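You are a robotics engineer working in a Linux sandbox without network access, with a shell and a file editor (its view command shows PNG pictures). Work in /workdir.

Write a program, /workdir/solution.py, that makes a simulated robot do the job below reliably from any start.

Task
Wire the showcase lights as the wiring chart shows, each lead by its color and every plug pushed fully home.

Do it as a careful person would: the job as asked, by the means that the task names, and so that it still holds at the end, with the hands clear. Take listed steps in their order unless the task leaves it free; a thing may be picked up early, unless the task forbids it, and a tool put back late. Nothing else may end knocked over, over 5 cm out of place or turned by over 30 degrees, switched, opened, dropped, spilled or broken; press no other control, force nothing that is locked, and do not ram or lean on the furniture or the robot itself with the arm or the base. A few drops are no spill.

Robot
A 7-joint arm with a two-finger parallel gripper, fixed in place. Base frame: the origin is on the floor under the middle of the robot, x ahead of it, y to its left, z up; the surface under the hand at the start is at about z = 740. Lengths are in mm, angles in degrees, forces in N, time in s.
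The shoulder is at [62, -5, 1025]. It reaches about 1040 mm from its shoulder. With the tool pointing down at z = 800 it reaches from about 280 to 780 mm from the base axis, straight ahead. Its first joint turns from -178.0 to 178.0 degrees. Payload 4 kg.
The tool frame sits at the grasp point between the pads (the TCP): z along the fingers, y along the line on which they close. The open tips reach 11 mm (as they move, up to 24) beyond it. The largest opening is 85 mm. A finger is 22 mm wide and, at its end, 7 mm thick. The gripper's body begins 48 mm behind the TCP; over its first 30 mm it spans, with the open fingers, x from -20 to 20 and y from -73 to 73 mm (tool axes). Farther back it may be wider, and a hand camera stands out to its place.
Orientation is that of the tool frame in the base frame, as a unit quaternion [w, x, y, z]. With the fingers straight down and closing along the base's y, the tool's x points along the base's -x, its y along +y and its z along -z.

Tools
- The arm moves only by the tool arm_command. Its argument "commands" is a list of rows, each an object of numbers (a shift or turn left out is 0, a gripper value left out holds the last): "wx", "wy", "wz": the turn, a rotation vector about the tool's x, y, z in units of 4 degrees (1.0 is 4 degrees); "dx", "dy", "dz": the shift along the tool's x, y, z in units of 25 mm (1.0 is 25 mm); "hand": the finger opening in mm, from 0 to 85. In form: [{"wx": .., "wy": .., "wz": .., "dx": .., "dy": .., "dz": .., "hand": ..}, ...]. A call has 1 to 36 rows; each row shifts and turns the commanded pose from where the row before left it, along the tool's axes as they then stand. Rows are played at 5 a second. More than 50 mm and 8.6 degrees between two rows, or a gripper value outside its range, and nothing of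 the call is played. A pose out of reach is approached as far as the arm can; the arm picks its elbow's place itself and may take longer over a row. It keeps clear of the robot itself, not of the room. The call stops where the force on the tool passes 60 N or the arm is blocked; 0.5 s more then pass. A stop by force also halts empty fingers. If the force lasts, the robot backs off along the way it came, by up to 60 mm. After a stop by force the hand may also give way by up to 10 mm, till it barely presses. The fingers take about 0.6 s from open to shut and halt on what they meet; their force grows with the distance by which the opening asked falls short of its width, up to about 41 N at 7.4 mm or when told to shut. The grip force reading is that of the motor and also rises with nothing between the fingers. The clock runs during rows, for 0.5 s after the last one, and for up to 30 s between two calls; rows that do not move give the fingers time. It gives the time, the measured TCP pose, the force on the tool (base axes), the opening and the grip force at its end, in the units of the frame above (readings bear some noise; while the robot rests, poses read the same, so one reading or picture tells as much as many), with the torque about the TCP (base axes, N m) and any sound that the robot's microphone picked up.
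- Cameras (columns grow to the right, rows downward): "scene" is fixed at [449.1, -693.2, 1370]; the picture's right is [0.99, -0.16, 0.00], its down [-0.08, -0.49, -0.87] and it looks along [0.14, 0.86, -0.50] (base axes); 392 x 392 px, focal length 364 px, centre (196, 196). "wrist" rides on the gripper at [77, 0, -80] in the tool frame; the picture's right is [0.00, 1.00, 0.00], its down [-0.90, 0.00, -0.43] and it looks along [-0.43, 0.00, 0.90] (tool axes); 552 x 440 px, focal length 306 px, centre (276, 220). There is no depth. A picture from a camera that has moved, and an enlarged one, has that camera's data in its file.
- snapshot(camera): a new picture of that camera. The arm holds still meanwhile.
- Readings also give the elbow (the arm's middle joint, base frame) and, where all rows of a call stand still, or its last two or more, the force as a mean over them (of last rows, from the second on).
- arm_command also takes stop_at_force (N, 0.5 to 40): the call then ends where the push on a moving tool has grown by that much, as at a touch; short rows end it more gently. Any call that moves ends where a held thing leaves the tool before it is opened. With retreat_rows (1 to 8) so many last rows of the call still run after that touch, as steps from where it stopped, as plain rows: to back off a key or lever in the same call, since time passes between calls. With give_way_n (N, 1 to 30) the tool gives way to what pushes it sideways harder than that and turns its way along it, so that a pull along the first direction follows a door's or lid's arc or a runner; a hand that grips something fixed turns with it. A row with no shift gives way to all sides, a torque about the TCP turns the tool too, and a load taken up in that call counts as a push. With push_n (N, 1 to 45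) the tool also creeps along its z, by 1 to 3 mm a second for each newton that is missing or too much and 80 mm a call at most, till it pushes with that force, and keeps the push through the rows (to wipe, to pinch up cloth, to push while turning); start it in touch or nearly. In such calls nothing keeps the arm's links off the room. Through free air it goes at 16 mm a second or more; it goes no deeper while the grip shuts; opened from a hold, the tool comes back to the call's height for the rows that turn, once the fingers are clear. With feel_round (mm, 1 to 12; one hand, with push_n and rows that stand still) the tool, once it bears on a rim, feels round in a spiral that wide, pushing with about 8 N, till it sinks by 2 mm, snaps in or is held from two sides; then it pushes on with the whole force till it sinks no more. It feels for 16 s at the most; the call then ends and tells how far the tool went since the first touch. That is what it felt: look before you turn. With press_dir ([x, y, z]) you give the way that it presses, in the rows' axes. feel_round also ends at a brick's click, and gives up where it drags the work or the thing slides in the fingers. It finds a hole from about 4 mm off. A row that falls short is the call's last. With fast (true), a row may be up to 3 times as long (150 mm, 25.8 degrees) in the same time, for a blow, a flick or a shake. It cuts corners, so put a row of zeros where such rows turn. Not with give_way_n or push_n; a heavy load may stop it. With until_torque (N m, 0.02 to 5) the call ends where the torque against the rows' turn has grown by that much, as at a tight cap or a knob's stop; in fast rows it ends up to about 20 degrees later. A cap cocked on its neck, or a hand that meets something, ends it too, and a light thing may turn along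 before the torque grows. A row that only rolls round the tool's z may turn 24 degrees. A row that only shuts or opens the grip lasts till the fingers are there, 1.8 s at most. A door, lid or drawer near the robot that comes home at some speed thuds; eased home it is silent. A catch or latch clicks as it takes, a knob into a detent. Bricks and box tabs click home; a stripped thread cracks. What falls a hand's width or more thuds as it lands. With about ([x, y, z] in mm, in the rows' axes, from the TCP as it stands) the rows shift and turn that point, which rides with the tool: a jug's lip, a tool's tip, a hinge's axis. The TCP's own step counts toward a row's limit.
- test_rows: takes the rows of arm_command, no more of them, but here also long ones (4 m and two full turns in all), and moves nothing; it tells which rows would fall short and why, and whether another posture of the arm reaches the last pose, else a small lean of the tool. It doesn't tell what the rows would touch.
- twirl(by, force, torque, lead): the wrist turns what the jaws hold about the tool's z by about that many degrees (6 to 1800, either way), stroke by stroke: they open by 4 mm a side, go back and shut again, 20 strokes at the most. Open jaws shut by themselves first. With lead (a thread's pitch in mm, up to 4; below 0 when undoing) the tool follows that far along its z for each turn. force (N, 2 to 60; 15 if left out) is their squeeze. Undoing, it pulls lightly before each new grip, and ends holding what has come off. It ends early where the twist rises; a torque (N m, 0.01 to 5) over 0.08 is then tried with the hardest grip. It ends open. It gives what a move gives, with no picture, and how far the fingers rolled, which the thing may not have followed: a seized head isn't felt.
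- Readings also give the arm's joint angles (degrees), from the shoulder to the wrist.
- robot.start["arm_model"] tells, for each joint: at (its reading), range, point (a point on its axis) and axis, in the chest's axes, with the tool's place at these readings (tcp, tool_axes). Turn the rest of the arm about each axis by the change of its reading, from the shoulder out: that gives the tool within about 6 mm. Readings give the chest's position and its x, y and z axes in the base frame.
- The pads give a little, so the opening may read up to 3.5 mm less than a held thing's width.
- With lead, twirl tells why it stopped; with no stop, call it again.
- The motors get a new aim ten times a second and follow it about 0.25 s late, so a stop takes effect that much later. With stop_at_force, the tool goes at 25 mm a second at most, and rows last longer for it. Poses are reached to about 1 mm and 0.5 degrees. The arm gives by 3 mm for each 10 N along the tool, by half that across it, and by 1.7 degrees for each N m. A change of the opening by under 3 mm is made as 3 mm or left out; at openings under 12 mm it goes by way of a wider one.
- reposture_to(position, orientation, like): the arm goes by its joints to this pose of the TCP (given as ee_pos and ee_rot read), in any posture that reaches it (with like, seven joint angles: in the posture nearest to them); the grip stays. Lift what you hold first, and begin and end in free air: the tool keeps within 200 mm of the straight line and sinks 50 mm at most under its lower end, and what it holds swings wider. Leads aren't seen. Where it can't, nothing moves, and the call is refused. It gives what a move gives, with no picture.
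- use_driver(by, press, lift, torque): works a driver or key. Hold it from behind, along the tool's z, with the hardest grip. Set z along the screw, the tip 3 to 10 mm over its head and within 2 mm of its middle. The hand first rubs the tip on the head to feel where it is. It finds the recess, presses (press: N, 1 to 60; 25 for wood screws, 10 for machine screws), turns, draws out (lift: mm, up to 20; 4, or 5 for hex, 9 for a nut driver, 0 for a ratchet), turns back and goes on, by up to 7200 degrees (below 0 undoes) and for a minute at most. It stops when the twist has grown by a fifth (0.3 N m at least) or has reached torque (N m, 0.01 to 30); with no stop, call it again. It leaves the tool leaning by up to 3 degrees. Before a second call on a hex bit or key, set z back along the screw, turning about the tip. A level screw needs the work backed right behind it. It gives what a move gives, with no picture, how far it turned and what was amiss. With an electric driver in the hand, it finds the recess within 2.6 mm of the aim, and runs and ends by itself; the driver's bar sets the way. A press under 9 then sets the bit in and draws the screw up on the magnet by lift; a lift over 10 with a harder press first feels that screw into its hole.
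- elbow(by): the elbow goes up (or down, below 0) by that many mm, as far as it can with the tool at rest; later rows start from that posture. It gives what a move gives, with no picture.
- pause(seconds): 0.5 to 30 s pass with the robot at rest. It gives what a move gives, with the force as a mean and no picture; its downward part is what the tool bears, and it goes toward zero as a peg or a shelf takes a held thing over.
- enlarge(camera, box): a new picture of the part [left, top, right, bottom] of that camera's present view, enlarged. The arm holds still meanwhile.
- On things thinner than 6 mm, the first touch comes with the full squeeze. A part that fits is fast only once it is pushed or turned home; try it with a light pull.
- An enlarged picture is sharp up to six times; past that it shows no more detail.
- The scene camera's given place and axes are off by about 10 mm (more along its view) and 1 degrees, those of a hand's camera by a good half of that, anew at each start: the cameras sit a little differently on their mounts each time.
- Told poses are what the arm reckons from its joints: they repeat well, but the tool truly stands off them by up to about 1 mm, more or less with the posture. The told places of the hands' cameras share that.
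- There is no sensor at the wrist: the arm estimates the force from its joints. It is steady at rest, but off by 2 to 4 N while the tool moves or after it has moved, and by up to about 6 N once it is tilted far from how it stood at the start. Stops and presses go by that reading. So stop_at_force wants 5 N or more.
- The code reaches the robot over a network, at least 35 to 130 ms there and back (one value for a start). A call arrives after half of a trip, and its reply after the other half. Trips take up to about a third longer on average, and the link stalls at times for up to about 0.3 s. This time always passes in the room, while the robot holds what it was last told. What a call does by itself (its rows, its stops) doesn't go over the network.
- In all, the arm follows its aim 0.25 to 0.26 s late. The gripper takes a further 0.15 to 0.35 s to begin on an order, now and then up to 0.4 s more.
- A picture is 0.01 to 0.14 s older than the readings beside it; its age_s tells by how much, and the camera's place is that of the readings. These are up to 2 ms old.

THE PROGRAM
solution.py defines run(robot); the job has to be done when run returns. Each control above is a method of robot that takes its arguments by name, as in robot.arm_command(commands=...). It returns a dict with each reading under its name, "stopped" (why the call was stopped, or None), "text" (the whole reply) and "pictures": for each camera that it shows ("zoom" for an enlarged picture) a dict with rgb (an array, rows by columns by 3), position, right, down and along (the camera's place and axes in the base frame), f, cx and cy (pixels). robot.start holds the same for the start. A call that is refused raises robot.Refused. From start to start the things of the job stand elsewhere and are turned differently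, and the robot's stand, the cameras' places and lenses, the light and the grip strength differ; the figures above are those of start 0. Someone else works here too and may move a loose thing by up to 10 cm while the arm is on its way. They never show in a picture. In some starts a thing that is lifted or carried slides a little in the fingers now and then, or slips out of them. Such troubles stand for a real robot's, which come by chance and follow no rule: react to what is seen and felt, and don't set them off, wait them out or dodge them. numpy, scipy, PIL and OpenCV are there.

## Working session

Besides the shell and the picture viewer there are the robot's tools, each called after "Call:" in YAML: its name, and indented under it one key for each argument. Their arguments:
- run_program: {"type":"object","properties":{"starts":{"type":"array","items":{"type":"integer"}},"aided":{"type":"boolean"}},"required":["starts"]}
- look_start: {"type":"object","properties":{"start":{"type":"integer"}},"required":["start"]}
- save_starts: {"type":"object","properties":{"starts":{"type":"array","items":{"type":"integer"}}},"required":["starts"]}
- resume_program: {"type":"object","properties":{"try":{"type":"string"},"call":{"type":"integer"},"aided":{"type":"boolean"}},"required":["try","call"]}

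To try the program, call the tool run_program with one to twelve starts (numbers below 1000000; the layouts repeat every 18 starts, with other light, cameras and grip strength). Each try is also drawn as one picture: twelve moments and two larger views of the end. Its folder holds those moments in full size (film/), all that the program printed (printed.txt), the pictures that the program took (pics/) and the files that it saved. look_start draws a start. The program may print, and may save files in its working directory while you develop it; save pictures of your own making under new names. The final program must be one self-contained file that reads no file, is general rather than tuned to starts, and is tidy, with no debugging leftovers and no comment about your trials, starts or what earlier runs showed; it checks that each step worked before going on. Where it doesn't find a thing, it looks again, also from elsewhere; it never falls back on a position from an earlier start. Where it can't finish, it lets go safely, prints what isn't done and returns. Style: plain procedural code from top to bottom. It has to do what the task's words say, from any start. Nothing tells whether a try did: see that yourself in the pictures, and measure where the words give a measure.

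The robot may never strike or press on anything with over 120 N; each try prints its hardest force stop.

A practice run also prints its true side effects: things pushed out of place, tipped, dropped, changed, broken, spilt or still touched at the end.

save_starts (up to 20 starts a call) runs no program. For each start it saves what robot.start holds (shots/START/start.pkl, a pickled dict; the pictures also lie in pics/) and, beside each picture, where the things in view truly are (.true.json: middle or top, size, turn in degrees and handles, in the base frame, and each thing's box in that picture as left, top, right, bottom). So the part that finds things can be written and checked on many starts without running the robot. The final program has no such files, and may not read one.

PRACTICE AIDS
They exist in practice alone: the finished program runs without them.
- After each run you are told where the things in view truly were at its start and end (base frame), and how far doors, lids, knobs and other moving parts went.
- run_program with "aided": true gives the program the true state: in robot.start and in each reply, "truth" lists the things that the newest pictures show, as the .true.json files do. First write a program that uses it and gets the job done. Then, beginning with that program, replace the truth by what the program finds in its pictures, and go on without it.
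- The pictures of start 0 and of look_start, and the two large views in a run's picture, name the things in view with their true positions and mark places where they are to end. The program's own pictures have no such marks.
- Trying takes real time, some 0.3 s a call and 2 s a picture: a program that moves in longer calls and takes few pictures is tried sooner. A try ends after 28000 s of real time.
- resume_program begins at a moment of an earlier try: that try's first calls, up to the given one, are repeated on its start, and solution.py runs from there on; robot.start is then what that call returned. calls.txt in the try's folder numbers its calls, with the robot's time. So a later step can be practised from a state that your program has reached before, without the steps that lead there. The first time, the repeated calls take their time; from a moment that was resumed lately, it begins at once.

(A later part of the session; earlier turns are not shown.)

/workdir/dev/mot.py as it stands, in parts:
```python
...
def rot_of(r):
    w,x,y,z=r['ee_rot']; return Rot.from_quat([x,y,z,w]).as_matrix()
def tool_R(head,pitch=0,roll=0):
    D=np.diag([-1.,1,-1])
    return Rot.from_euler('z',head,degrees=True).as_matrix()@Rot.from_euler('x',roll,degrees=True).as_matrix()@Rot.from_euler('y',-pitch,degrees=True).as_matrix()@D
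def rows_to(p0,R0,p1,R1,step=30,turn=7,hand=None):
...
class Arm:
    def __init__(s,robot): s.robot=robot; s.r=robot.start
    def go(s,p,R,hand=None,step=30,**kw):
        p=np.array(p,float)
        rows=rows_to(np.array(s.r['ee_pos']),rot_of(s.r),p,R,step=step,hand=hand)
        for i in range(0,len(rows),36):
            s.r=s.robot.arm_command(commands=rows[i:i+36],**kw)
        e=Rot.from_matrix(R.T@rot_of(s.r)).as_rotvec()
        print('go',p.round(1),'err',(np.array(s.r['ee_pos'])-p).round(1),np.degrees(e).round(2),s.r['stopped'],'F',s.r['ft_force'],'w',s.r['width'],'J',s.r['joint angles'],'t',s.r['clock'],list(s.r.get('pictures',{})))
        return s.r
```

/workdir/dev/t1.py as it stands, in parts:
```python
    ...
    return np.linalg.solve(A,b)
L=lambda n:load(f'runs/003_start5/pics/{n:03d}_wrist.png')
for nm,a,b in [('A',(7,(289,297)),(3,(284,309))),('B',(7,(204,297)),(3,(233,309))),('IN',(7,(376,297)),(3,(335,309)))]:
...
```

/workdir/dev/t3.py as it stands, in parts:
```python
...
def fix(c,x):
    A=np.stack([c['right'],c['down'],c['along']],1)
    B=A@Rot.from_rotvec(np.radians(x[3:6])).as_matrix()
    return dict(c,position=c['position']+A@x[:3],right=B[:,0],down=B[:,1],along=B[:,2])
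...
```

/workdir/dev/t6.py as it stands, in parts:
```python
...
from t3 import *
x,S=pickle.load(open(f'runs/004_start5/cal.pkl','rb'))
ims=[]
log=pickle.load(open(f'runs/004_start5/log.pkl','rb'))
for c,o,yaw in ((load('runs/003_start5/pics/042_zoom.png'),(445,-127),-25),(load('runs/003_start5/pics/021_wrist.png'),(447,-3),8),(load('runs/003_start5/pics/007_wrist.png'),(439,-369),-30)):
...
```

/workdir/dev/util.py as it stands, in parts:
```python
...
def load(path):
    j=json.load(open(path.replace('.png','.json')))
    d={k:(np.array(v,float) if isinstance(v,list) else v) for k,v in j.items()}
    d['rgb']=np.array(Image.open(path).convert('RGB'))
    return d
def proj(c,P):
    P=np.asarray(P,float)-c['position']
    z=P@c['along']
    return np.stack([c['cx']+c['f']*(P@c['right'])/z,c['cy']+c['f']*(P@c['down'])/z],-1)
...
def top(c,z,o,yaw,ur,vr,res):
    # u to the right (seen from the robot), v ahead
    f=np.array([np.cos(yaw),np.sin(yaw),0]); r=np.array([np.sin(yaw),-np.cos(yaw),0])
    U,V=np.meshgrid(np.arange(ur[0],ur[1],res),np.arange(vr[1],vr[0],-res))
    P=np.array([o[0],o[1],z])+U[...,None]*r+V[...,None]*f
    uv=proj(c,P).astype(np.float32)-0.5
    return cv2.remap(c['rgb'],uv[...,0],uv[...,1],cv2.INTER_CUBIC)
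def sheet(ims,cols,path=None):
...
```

View /workdir/view/a.png

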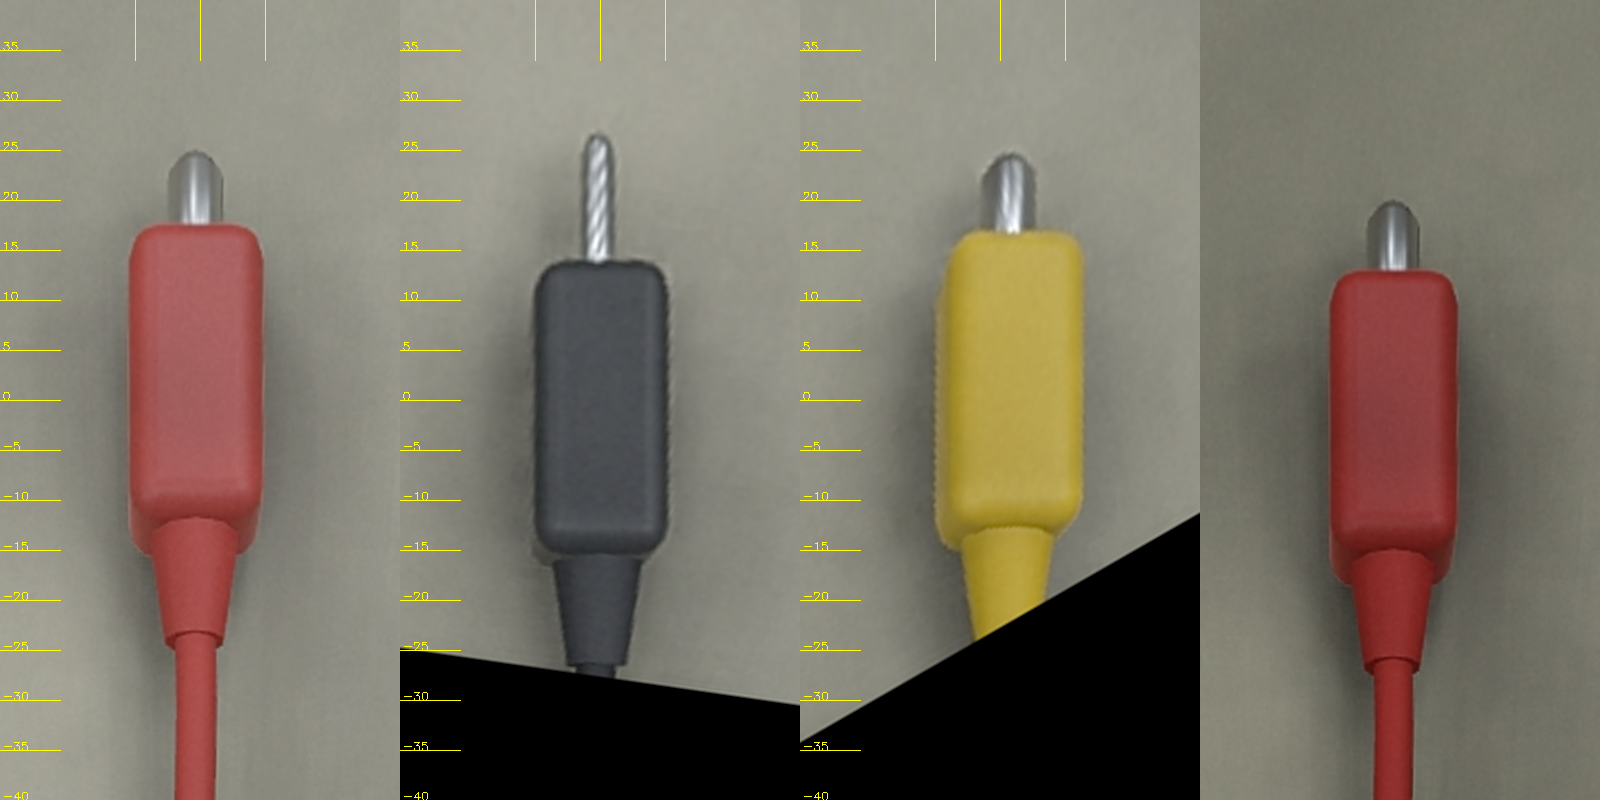

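```bash
cd /workdir; python3 - <<'EOF'
s=open('dev/mot.py').read()
s=s.replace("        for i in range(0,len(rows),36):","        if not kw: rows+=[{}]*settle\n        for i in range(0,len(rows),36):").replace("step=30,**kw):\n        p=np","step=30,settle=1,**kw):\n        p=np")
s=s.replace("        print('go',","        log('go',").replace(",list(s.r.get('pictures',{})))",",[l for l in s.r['text'].split('\\n') if l.split(':')[0] not in KNOWN])")
s+='''
KNOWN=('clock','ee_pos','ee_rot','ft_force','moment','width','finger_force','joint angles','elbow','chest position','chest axes',"joints allow a turn about the tool's z of")
def log(*a):
    with open('log.txt','a') as f: print(*a,file=f)
'''
open('dev/mot.py','w').write(s)
EOF
cat > solution.py <<'EOF'
import sys,os,pickle
sys.path.insert(0,'/workdir/dev')
from mot import *
def run(robot):
    a=Arm(robot)
    L=[]
    def snap(box=None,cam='wrist'):
        r=robot.snapshot(camera=cam) if box is None else robot.enlarge(camera=cam,box=box)
        r['_pose']=a.r
        L.append(r)
    pitch=15
    def tcp_for(P,head,roll=0):
        R=tool_R(head,pitch,roll)
        return np.array(P)-R@np.array([0,0,16.5]),R
    def pick(x,y,head):
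        f=np.array([np.cos(np.radians(head)),np.sin(np.radians(head)),0])
        p,R=tcp_for(np.array([x,y,747.5])-1.5*f,head)
        a.go(p+[0,0,70],R,hand=28); snap()
        a.go(p,R,step=15); snap()
        a.go(p,R,hand=0,settle=3); log('ff',a.r['finger_force']); snap([230,230,322,390])
        a.go(p+[0,0,40],R,step=15); snap([230,230,322,390])
    pick(445,-127,-25)
    S=np.array([541.2,40.2,772.5])
    p,R=tcp_for(S+[-25.2,0,1],0)
    a.go(p+[-30,0,15],R,step=20);snap();snap([230,230,322,390])
    a.go(p+[-10,0,0],R,step=10);snap();snap([230,230,322,390])
    for dy,dz in ((4,0),(3,0),(2,0),(1,0),(0,3),(0,2),(0,0)):
        log('offset',dy,dz)
        a.go(p+[-3,dy,dz],R,step=5)
        a.go(p+[12,dy,dz],R,step=1.5,stop_at_force=15)
        snap([230,230,322,390])
        if a.r['ee_pos'][0]>p[0]+4: break
    for i in range(4):
        q=np.array(a.r['ee_pos'])
        a.go(q+[2,0,0],rot_of(a.r),step=1)
        if abs(a.r['ft_force'][0])>35: break
    snap([230,230,322,390])
    q=np.array(a.r['ee_pos'])
    a.go(q,rot_of(a.r),hand=26,settle=3)
    a.go(q+[-10,0,60],R);snap();snap(cam='scene')
    a.go([420,-100,900],tool_R(0,0),hand=85);snap()
    pickle.dump(L,open('log.pkl','wb'))
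EOF
```

```text
(no output)
```

Call:
run_program:
  starts: [5]
  aided: true

```text
start 5: the program ran to its end; ended at 37 s after 37 calls; force stops 0; side effects: none; picture: runs/005_start5/film.png
truly, at the start (base frame, mm): red lead middle [341.0, -113.0, 744.0]; red plug middle [445.0, -127.0, 746.0], turned -115.0 degrees; red plug middle [418.0, -185.0, 746.0], turned -115.0 degrees; blue lead middle [307.0, -284.0, 745.0]; blue plug middle [405.0, -247.0, 746.0], turned -87.0 degrees; blue plug middle [408.0, -312.0, 746.0], turned -87.0 degrees; yellow lead middle [338.0, -347.0, 744.0]; yellow plug middle [439.0, -369.0, 746.0], turned -120.0 degrees; yellow plug middle [408.0, -425.0, 746.0], turned -120.0 degrees; green lead middle [322.0, -552.0, 744.0]; green plug middle [401.0, -484.0, 746.0], turned -67.0 degrees; green plug middle [426.0, -544.0, 746.0], turned -67.0 degrees; sensor lead middle [346.0, 56.0, 743.0]; black plug middle [447.0, -3.0, 746.0], turned -82.0 degrees
truly, at the end (base frame, mm): red lead middle [407.0, -28.0, 752.0]; red plug middle [528.0, 40.0, 771.0], turned -90.0 degrees; red plug middle [423.0, -176.0, 746.0], turned -161.0 degrees; blue lead middle [307.0, -284.0, 745.0]; blue plug middle [405.0, -247.0, 746.0], turned -87.0 degrees; blue plug middle [408.0, -312.0, 746.0], turned -87.0 degrees; yellow lead middle [338.0, -347.0, 744.0]; yellow plug middle [408.0, -425.0, 746.0], turned -120.0 degrees; green lead middle [322.0, -552.0, 744.0]; sensor lead middle [346.0, 56.0, 743.0]; black plug middle [447.0, -3.0, 746.0], turned -82.0 degrees; wiring chart middle [759.0, -206.0, 873.0], turned -110.0 degrees
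```

```bash
cd /workdir; cat runs/005_start5/log.txt | sed 's/J \[[^]]*\]//' | cut -c1-260; python3 -c "
import sys,glob,pickle; sys.path.insert(0,'dev')
from util import *
log=pickle.load(open('runs/005_start5/log.pkl','rb'))
ims=[list(r['pictures'].values())[0]['rgb'] for r in log]
g=lambda i:cv2.resize((255*(i/255.)**0.7).astype(np.uint8),None,fx=.75,fy=.75,interpolation=cv2.INTER_AREA)
sheet([g(i) for i in ims],4,'view/a.png')
"
```

```text
go [ 439.8 -124.6  833.4] err [ 0.2 -0.6  0.5] [ 0.07 -0.08  0.04] None F [-0.2, -1.2, -0.5] w 28.1  t 2.7 []
go [ 439.8 -124.6  763.4] err [0.  0.5 2.2] [-0.04 -0.05  0.05] None F [0.4, 1.1, 6.5] w 28.1  t 4.5 []
go [ 439.8 -124.6  763.4] err [ 0.2 -0.4  2.6] [0.01 0.17 0.04] None F [-1.5, 0.5, 13.9] w 13.0  t 5.9 ['mean force: [-1.53, 0.49, 13.74]']
ff 22.4
go [ 439.8 -124.6  803.4] err [ 0.1  0.6 -4.8] [-0.1   0.19  0.06] None F [2.1, 0.5, -1.8] w 13.0  t 7.3 []
go [481.7  40.2 804.4] err [-0.5  0.2 -0.4] [ 0.37 -0.06  0.18] None F [1.5, -0.8, -3.0] w 13.0  t 9.9 []
go [501.7  40.2 789.4] err [-0.2  0.  -0.5] [-0.26 -0.06 -0.2 ] None F [0.6, -0.4, -0.2] w 13.0  t 11.3 []
offset 4 0
go [508.7  44.2 789.4] err [-0.   0.   0.7] [-0.26 -0.06 -0.2 ] None F [1.5, -1.2, -0.3] w 13.0  t 12.6 []
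go [523.7  44.2 789.4] err [-10.6   0.5  -0.1] [0.24 0.75 0.08] stopped in row 10: the force on the tool changed by as much as was asked; the commanded pose now lies on the row's line, as far along as the tool got F [0.1, 0.2, -0.1] w 13.0  t 15.2 ["stopped in
offset 3 0
go [508.7  43.2 789.4] err [ 0.3 -0.3  0.5] [ 0.13 -0.51  0.1 ] None F [2.0, 1.1, -1.2] w 13.0  t 16.2 []
go [523.7  43.2 789.4] err [-9.  -2.7  0.8] [ 0.48 -0.06  0.17] stopped in row 10: the force on the tool changed by as much as was asked; the commanded pose now lies on the row's line, as far along as the tool got F [-1.5, -1.1, 0.2] w 13.3  t 18.7 ["stopped i
offset 2 0
go [508.7  42.2 789.4] err [ 1.2  2.4 -0.7] [-0.61  0.05 -0.27] None F [-0.4, 0.0, -1.2] w 13.3  t 19.9 []
go [523.7  42.2 789.4] err [-10.6   1.4  -0.9] [-0.36  0.52 -0.07] stopped in row 10: the force on the tool changed by as much as was asked; the commanded pose now lies on the row's line, as far along as the tool got F [-0.8, 0.3, -0.5] w 13.0  t 22.5 ["stoppe
offset 1 0
go [508.7  41.2 789.4] err [-0.   0.6  0.3] [ 0.17 -0.87  0.44] None F [1.7, -0.2, -0.1] w 13.0  t 23.6 []
go [523.7  41.2 789.4] err [-6.  -1.1  1.1] [ 0.18  0.64 -0.37] None F [-11.1, -2.8, 6.2] w 13.3  t 26.4 []
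go [519.7  40.1 790.5] err [-1.5  0.   0.1] [-0.    0.11 -0.  ] None F [-12.8, -2.9, 6.7] w 13.3  t 27.6 []
go [520.2  40.1 790.6] err [2.4 0.  0. ] [0.01 0.   0.11] None F [-10.7, -4.0, 4.9] w 13.3  t 28.7 ['heard: snap']
go [524.6  40.1 790.6] err [-2.  0.  0.] [0. 0. 0.] None F [-12.5, -3.9, 5.8] w 13.3  t 29.9 []
go [524.6  40.1 790.6] err [-1.9  0.   0.1] [-0.    0.24 -0.  ] None F [-15.7, -4.5, 7.1] w 13.3  t 31.0 []
go [522.7  40.1 790.7] err [-0.1  0.   0. ] [0. 0. 0.] None F [0.2, -1.8, -1.6] w 25.9  t 33.2 ['mean force: [0.13, -1.89, -1.54]']
go [512.7  40.1 850.7] err [ 8.7  1.1 -1. ] [ 0.08 -0.74 -0.24] None F [0.1, 1.1, -0.5] w 25.9  t 34.5 []
go [ 420. -100.  900.] err [-0.6 -0.6 -0.7] [-0.23 -0.34  0.  ] None F [1.8, 2.5, -0.4] w 85.3  t 36.8 []
```

View /workdir/view/a.png

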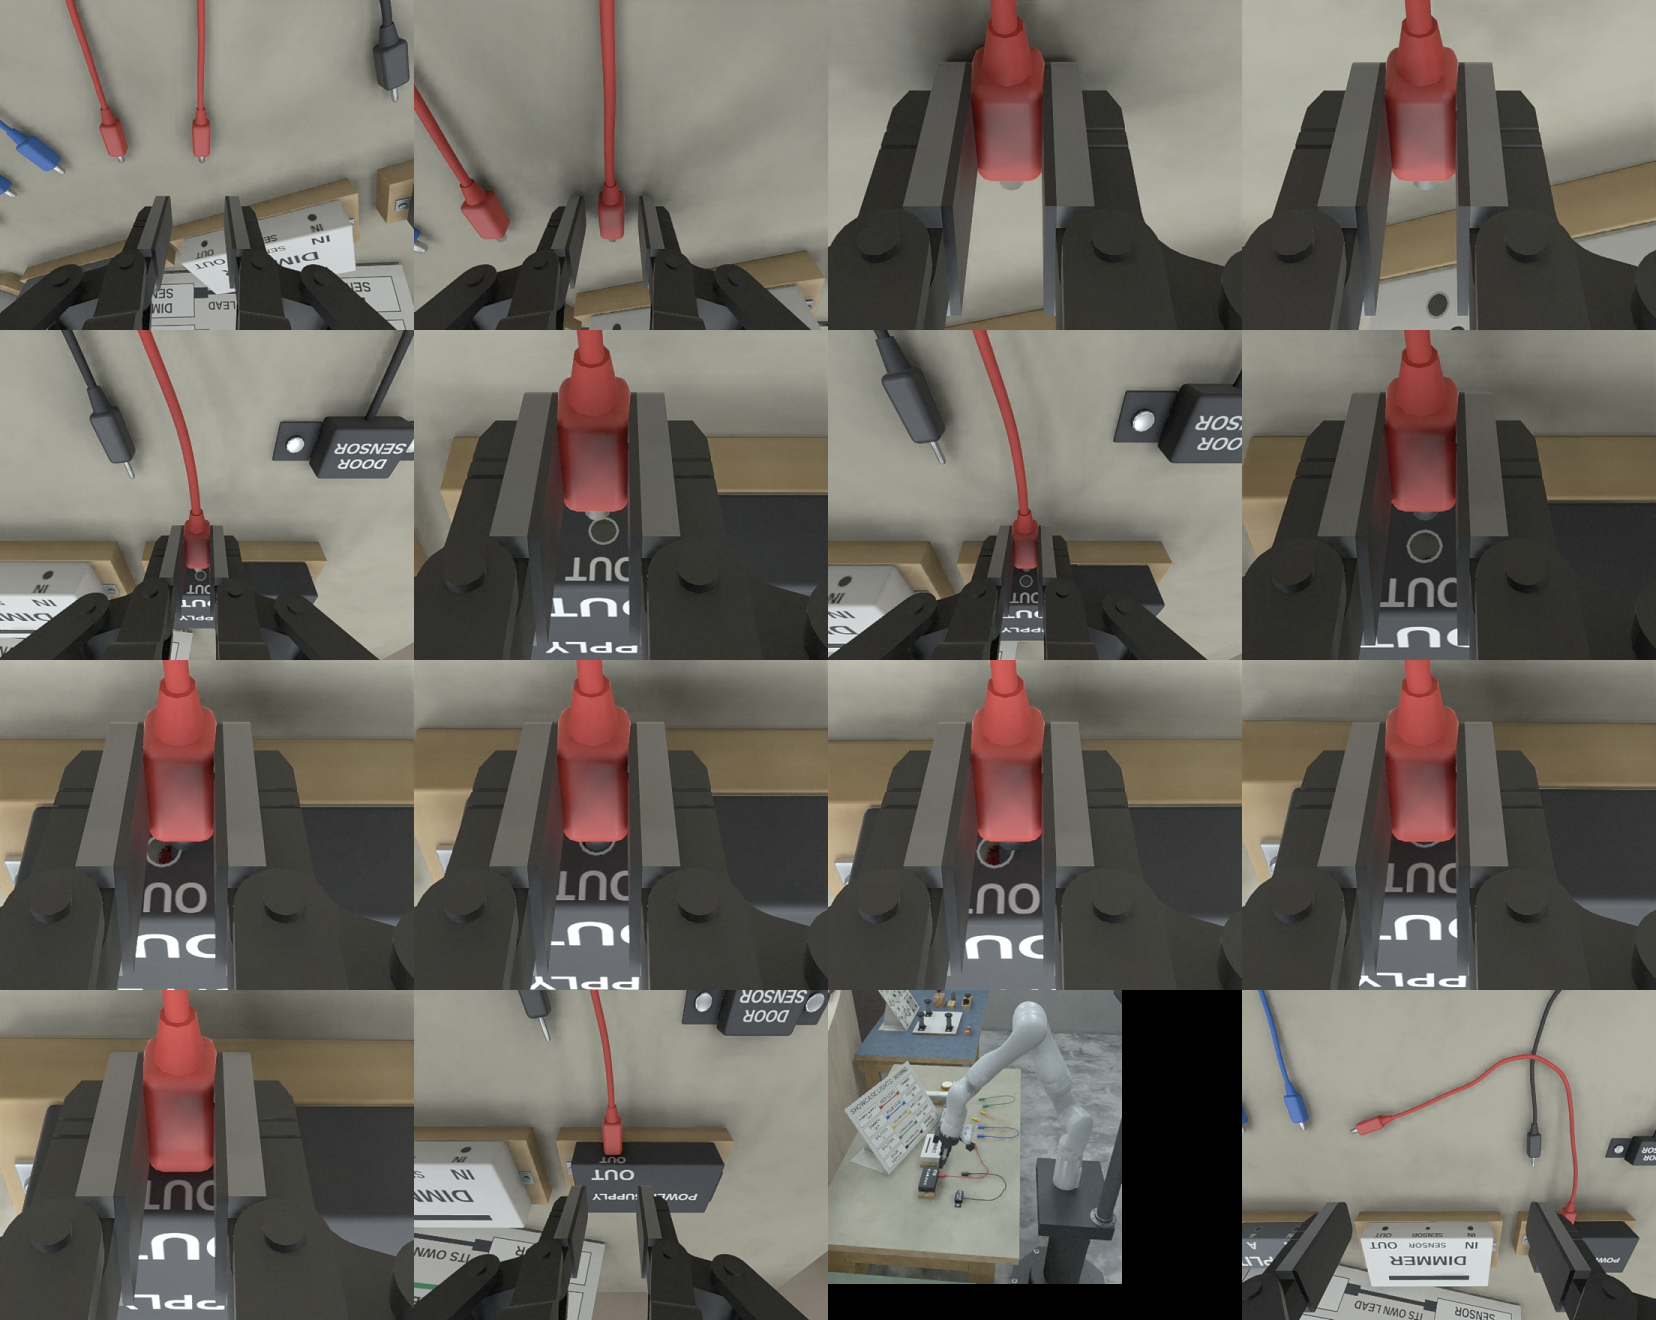

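```bash
cd /workdir; cat > solution.py <<'EOF'
import sys,os,pickle
sys.path.insert(0,'/workdir/dev')
from mot import *
def quat(R):
    x,y,z,w=Rot.from_matrix(R).as_quat(); return [float(w),float(x),float(y),float(z)]
def run(robot):
    a=Arm(robot)
    def scan():
        for p in ([330,-100,770],[430,20,770],[430,-200,770],[430,-520,770]):
            out=[]
            for h in (-150,-120,-90,-60,-30,0,60,120,150):
                rows=rows_to(np.array(a.r['ee_pos']),rot_of(a.r),np.array(p,float),tool_R(h,0),step=40,turn=8)
                r=robot.test_rows(commands=rows)
                out.append((h,r['text'][:9]))
                if h in (-90,0) and p[1]==20: log({k:v for k,v in r.items()})
            log(p,out)
    a.go([430,-250,900],tool_R(0,0))
    scan()
    a.go([430,-150,930],tool_R(0,40))
    J=np.array(a.r['joint angles']);like=J.copy();like[4]+=180;like[5]*=-1;like[6]+=180
    log('like',like)
    try:
        a.r=robot.reposture_to(position=[430,-150,930],orientation=quat(tool_R(0,40)),like=[float(v) for v in like]);log(a.r['text'])
    except robot.Refused as e: log('refused',e)
    a.go([430,-250,900],tool_R(0,0))
    scan()
    for p,h,pi,ro in [([430,20,850],0,0,0),([430,20,850],-90,0,0),([430,20,850],90,0,0),([330,-100,850],0,0,0),([430,-520,850],-90,0,0),([500,-620,830],0,15,20),([500,-620,830],0,15,-20),([500,40,830],0,15,0),([450,40,870],0,25,0),([430,-250,900],0,0,0)]:
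        a.go(p,tool_R(h,pi,ro))
EOF
```

```text
(no output)
```

Call:
run_program:
  starts: [5]
  aided: true

```text
start 5: the program ran to its end; ended at 53 s after 86 calls; force stops 0; side effects: none; picture: runs/006_start5/film.png
truly, at the start (base frame, mm): red lead middle [341.0, -113.0, 744.0]; red plug middle [445.0, -127.0, 746.0], turned -115.0 degrees; red plug middle [418.0, -185.0, 746.0], turned -115.0 degrees; blue lead middle [307.0, -284.0, 745.0]; blue plug middle [405.0, -247.0, 746.0], turned -87.0 degrees; blue plug middle [408.0, -312.0, 746.0], turned -87.0 degrees; yellow lead middle [338.0, -347.0, 744.0]; yellow plug middle [439.0, -369.0, 746.0], turned -120.0 degrees; yellow plug middle [408.0, -425.0, 746.0], turned -120.0 degrees; green lead middle [322.0, -552.0, 744.0]; green plug middle [401.0, -484.0, 746.0], turned -67.0 degrees; green plug middle [426.0, -544.0, 746.0], turned -67.0 degrees; sensor lead middle [346.0, 56.0, 743.0]; black plug middle [447.0, -3.0, 746.0], turned -82.0 degrees
truly, at the end (base frame, mm): red lead middle [341.0, -113.0, 744.0]; red plug middle [445.0, -127.0, 746.0], turned -115.0 degrees; red plug middle [418.0, -185.0, 746.0], turned -115.0 degrees; blue lead middle [307.0, -284.0, 745.0]; blue plug middle [405.0, -247.0, 746.0], turned -87.0 degrees; blue plug middle [408.0, -312.0, 746.0], turned -87.0 degrees; yellow lead middle [338.0, -347.0, 744.0]; yellow plug middle [439.0, -369.0, 746.0], turned -120.0 degrees; yellow plug middle [408.0, -425.0, 746.0], turned -120.0 degrees; green lead middle [322.0, -552.0, 744.0]; green plug middle [401.0, -484.0, 746.0], turned -67.0 degrees; green plug middle [426.0, -544.0, 746.0], turned -67.0 degrees; sensor lead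 middle [346.0, 56.0, 743.0]; black plug middle [447.0, -3.0, 746.0], turned -82.0 degrees; wiring chart middle [759.0, -206.0, 873.0], turned -110.0 degrees
```

```bash
cd /workdir; cat runs/006_start5/log.txt | cut -c1-700
```

```text
go [ 430. -250.  900.] err [-0.3 -0.4  0.3] [ 0.   -0.11 -0.11] None F [1.3, 1.1, -0.4] w 85.3 J [-35.0, 27.6, -1.0, 99.2, 0.5, 53.2, -146.1] t 1.9 []
[330, -100, 770] [(-150, 'would fal'), (-120, 'would fal'), (-90, 'every row'), (-60, 'every row'), (-30, 'every row'), (0, 'every row'), (60, 'every row'), (120, 'every row'), (150, 'every row')]
{'stopped': None, 'text': 'would fall short: row 11, 12 (row 11: joint 6, 7 at its end (1 is at the shoulder); short by 21.0 mm and 6.0 degrees; another posture of the arm reaches the last pose)', 'would fall short': 'row 11, 12 (row 11: joint 6, 7 at its end (1 is at the shoulder); short by 21.0 mm and 6.0 degrees; another posture of the arm reaches the last pose)', 'truth': [{'name': 'red lead', 'centre': [341.0, -113.0, 744.0], 'corners': [[280.0, -108.0, 742.0], [398.0, -175.0, 746.0], [425.0, -117.0, 746.0], [298.0, -70.0, 742.0]], 'top_z': 747.0}, {'name': 'red plug', 'centre': [445.0, -127.0, 746.0], 'size': [13.0, 13.0, 48.0], 'yaw': -115.0, 'tilt': 90, 'foot_top_z': [740.0, 753.0]},
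{'stopped': None, 'text': 'every row is in reach', 'every row is in reach': '', 'truth': [{'name': 'red lead', 'centre': [341.0, -113.0, 744.0], 'corners': [[280.0, -108.0, 742.0], [398.0, -175.0, 746.0], [425.0, -117.0, 746.0], [298.0, -70.0, 742.0]], 'top_z': 747.0}, {'name': 'red plug', 'centre': [445.0, -127.0, 746.0], 'size': [13.0, 13.0, 48.0], 'yaw': -115.0, 'tilt': 90, 'foot_top_z': [740.0, 753.0]}, {'name': 'red plug', 'centre': [418.0, -185.0, 746.0], 'size': [13.0, 13.0, 48.0], 'yaw': -115.0, 'tilt': 90, 'foot_top_z': [740.0, 753.0]}, {'name': 'blue lead', 'centre': [307.0, -284.0, 745.0], 'corners': [[246.0, -270.0, 743.0], [250.0, -308.0, 746.0], [386.0, -313.0, 746.0], [383.0, 
[430, 20, 770] [(-150, 'would fal'), (-120, 'would fal'), (-90, 'would fal'), (-60, 'every row'), (-30, 'every row'), (0, 'every row'), (60, 'every row'), (120, 'every row'), (150, 'every row')]
[430, -200, 770] [(-150, 'would fal'), (-120, 'would fal'), (-90, 'every row'), (-60, 'every row'), (-30, 'every row'), (0, 'every row'), (60, 'every row'), (120, 'every row'), (150, 'every row')]
[430, -520, 770] [(-150, 'would fal'), (-120, 'would fal'), (-90, 'would fal'), (-60, 'every row'), (-30, 'every row'), (0, 'every row'), (60, 'every row'), (120, 'every row'), (150, 'every row')]
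go [ 430. -150.  930.] err [ 1.   0.2 -0.2] [0.25 0.23 0.03] None F [1.5, 1.1, -1.5] w 85.3 J [-96.6, 25.8, -71.8, 138.9, -53.5, -4.3, -91.1] t 5.7 []
like [-96.6  25.8 -71.8 138.9 126.5   4.3  88.9]
clock: 15.5
ee_pos: [430.1, -149.7, 930.5]
ee_rot: [0.341, 0.001, 0.94, 0.002]
ft_force: [0.1, 0.4, -0.6]
moment: [-0.17, -0.1, -0.19]
width: 85.3
finger_force: 0.2
joint angles: [-97.3, 25.9, -71.9, 138.6, 124.2, 3.3, 91.6]
elbow: [28.1, -176.1, 1406.2]
chest position: [-0.1, -0.0, 1024.8]
chest axes: [[1.0, 0.0, 0.0], [0.0, 1.0, 0.0], [0.0, 0.0, 1.0]]
go [ 430. -250.  900.] err [-0.3 -0.1  0. ] [ 0.23 -0.23 -0.11] None F [0.4, 1.6, -0.7] w 85.3 J [-26.5, 27.4, 10.8, 99.8, 174.0, -53.0, 39.8] t 18.0 []
[330, -100, 770] [(-150, 'every row'), (-120, 'every row'), (-90, 'every row'), (-60, 'every row'), (-30, 'every row'), (0, 'every row'), (60, 'every row'), (120, 'every row'), (150, 'every row')]
{'stopped': None, 'text': 'every row is in reach', 'every row is in reach': '', 'truth': [{'name': 'red lead', 'centre': [341.0, -113.0, 744.0], 'corners': [[280.0, -108.0, 742.0], [398.0, -175.0, 746.0], [425.0, -117.0, 746.0], [298.0, -70.0, 742.0]], 'top_z': 747.0}, {'name': 'red plug', 'centre': [445.0, -127.0, 746.0], 'size': [13.0, 13.0, 48.0], 'yaw': -115.0, 'tilt': 90, 'foot_top_z': [740.0, 753.0]}, {'name': 'red plug', 'centre': [418.0, -185.0, 746.0], 'size': [13.0, 13.0, 48.0], 'yaw': -115.0, 'tilt': 90, 'foot_top_z': [740.0, 753.0]}, {'name': 'blue lead', 'centre': [307.0, -284.0, 745.0], 'corners': [[246.0, -270.0, 743.0], [250.0, -308.0, 746.0], [386.0, -313.0, 746.0], [383.0, 
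{'stopped': None, 'text': 'every row is in reach', 'every row is in reach': '', 'truth': [{'name': 'red lead', 'centre': [341.0, -113.0, 744.0], 'corners': [[280.0, -108.0, 742.0], [398.0, -175.0, 746.0], [425.0, -117.0, 746.0], [298.0, -70.0, 742.0]], 'top_z': 747.0}, {'name': 'red plug', 'centre': [445.0, -127.0, 746.0], 'size': [13.0, 13.0, 48.0], 'yaw': -115.0, 'tilt': 90, 'foot_top_z': [740.0, 753.0]}, {'name': 'red plug', 'centre': [418.0, -185.0, 746.0], 'size': [13.0, 13.0, 48.0], 'yaw': -115.0, 'tilt': 90, 'foot_top_z': [740.0, 753.0]}, {'name': 'blue lead', 'centre': [307.0, -284.0, 745.0], 'corners': [[246.0, -270.0, 743.0], [250.0, -308.0, 746.0], [386.0, -313.0, 746.0], [383.0, 
[430, 20, 770] [(-150, 'every row'), (-120, 'every row'), (-90, 'every row'), (-60, 'every row'), (-30, 'every row'), (0, 'every row'), (60, 'every row'), (120, 'every row'), (150, 'every row')]
[430, -200, 770] [(-150, 'every row'), (-120, 'every row'), (-90, 'every row'), (-60, 'every row'), (-30, 'every row'), (0, 'every row'), (60, 'every row'), (120, 'every row'), (150, 'would fal')]
[430, -520, 770] [(-150, 'every row'), (-120, 'every row'), (-90, 'every row'), (-60, 'every row'), (-30, 'every row'), (0, 'every row'), (60, 'every row'), (120, 'would fal'), (150, 'would fal')]
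go [430.  20. 850.] err [ 0.4 -0.5 -0.4] [0.   0.34 0.  ] None F [2.8, -0.9, -0.1] w 85.3 J [22.8, 26.4, 26.8, 117.4, 162.1, -40.5, 15.3] t 22.2 []
go [430.  20. 850.] err [ 0.8 -0.3 -0.1] [-0.16 -0.   -0.16] None F [1.1, -0.7, 0.0] w 85.3 J [40.2, 32.3, 52.7, 118.3, 144.2, -46.6, -56.0] t 25.5 []
go [430.  20. 850.] err [ 0.3 -0.4 -0.1] [-0.08 -0.08  0.16] None F [0.7, -1.2, 1.2] w 85.3 J [21.6, 25.9, 25.1, 117.7, 163.0, -39.9, 104.3] t 31.4 []
go [ 330. -100.  850.] err [ 0.1 -0.6  0.3] [-0.11 -0.34 -0.23] None F [0.4, 1.9, 0.2] w 85.3 J [19.8, 22.0, 51.9, 132.8, 150.1, -36.8, 55.0] t 34.8 []
go [ 430. -520.  850.] err [-2.1  0.2  1.6] [ 0.24 -0.08  0.49] None F [1.3, 0.8, 0.6] w 85.3 J [-32.9, 63.5, 60.3, 57.3, 128.5, -82.4, -10.1] t 38.5 []
go [ 500. -620.  830.] err [-22.5  33.1   6.2] [ 9.14 -1.6  26.49] None F [-0.4, -0.7, -0.9] w 85.3 J [-60.9, 80.3, 55.4, 2.2, 107.0, -100.7, 29.4] t 41.8 ['out of reach, approached as far as the arm can: row 10 (row 10: joint 4 at its end (1 is at the shoulder); short by 12.0 mm and 7.0 degrees)']
go [ 500. -620.  830.] err [0.2 0.3 0.1] [-0.28 -0.35 -0.29] None F [3.0, -0.7, -1.0] w 85.3 J [-32.4, 66.8, 60.1, 62.0, 109.3, -57.3, 93.4] t 44.2 []
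go [500.  40. 830.] err [ 2.1  0.8 -0.3] [0.26 0.07 0.2 ] None F [-0.6, -0.8, -1.7] w 85.3 J [50.1, 43.1, 65.5, 121.4, 111.5, -42.2, 57.8] t 49.3 []
go [450.  40. 870.] err [ 0.  -0.6  0. ] [-0.05  0.04 -0.22] None F [1.7, 0.1, 1.0] w 85.3 J [60.1, 28.2, 69.9, 137.8, 97.6, -27.2, 76.3] t 50.6 []
go [ 430. -250.  900.] err [-1.4  0.3 -0.6] [-0.11  0.    0.11] None F [0.3, -0.9, -1.1] w 85.3 J [7.8, 43.2, 70.3, 100.9, 136.2, -68.7, 75.2] t 53.4 []
```

```bash
cd /workdir; cat > dev/t7.py <<'EOF'
import sys,glob,pickle; sys.path.insert(0,'dev')
from t3 import *
x,S=pickle.load(open(f'runs/004_start5/cal.pkl','rb'))
log=pickle.load(open(f'runs/004_start5/log.pkl','rb'))
O=S[0].copy()
def facec(c,ur,zr,res):
    U,W=np.meshgrid(np.arange(ur[0],ur[1],res),np.arange(zr[1],zr[0],-res))
    uv=proj(c,O+np.stack([U*0,-U,W],-1)).astype(np.float32)-.5
    return cv2.remap(c['rgb'],uv[...,0],uv[...,1],cv2.INTER_CUBIC)
def grid(im,ur,vr,res,du,dv):
    im=(255*(im/255.)**0.7).astype(np.uint8)
    for u in range(ur[0],ur[1],du): cv2.line(im,(int((u-ur[0])/res),0),(int((u-ur[0])/res),8),(255,0,0)); cv2.putText(im,str(u),(int((u-ur[0])/res)-8,20),0,0.35,(255,255,0))
    for v in range(vr[0],vr[1],dv): cv2.line(im,(0,int((vr[1]-v)/res)),(8,int((vr[1]-v)/res)),(255,0,0)); cv2.putText(im,str(v),(10,int((vr[1]-v)/res)+4),0,0.35,(255,255,0))
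    return im
L=lambda n:fix(load(f'runs/003_start5/pics/{n:03d}_wrist.png'),x)
ur=(-120,720)
def mosaic(fn):
    a=[fn(L(n)) for n in (19,12,5,26)]
    cuts=[0,int((75+120)/.5),int((270+120)/.5),int((490+120)/.5),9999]
    return np.concatenate([a[i][:,cuts[i]:cuts[i+1]] for i in range(4)],1)
A=grid(mosaic(lambda c:facec(c,ur,(-40,40),.5)),ur,(-40,40),.5,20,10)
B=grid(mosaic(lambda c:top(c,O[2]+21,O[:2],0,ur,(-40,260),.5)),ur,(-40,260),.5,20,20)
c=fix(load('shots/5/pics/000_wrist.png'),x)
C=grid(top(c,O[2]-10.5,O[:2],0,ur,(-40,260),.5),ur,(-40,260),.5,20,20)
Image.fromarray(np.concatenate([A,B,C])).save('view/a.png')
EOF
python3 dev/t7.py
```

```text
(no output)
```

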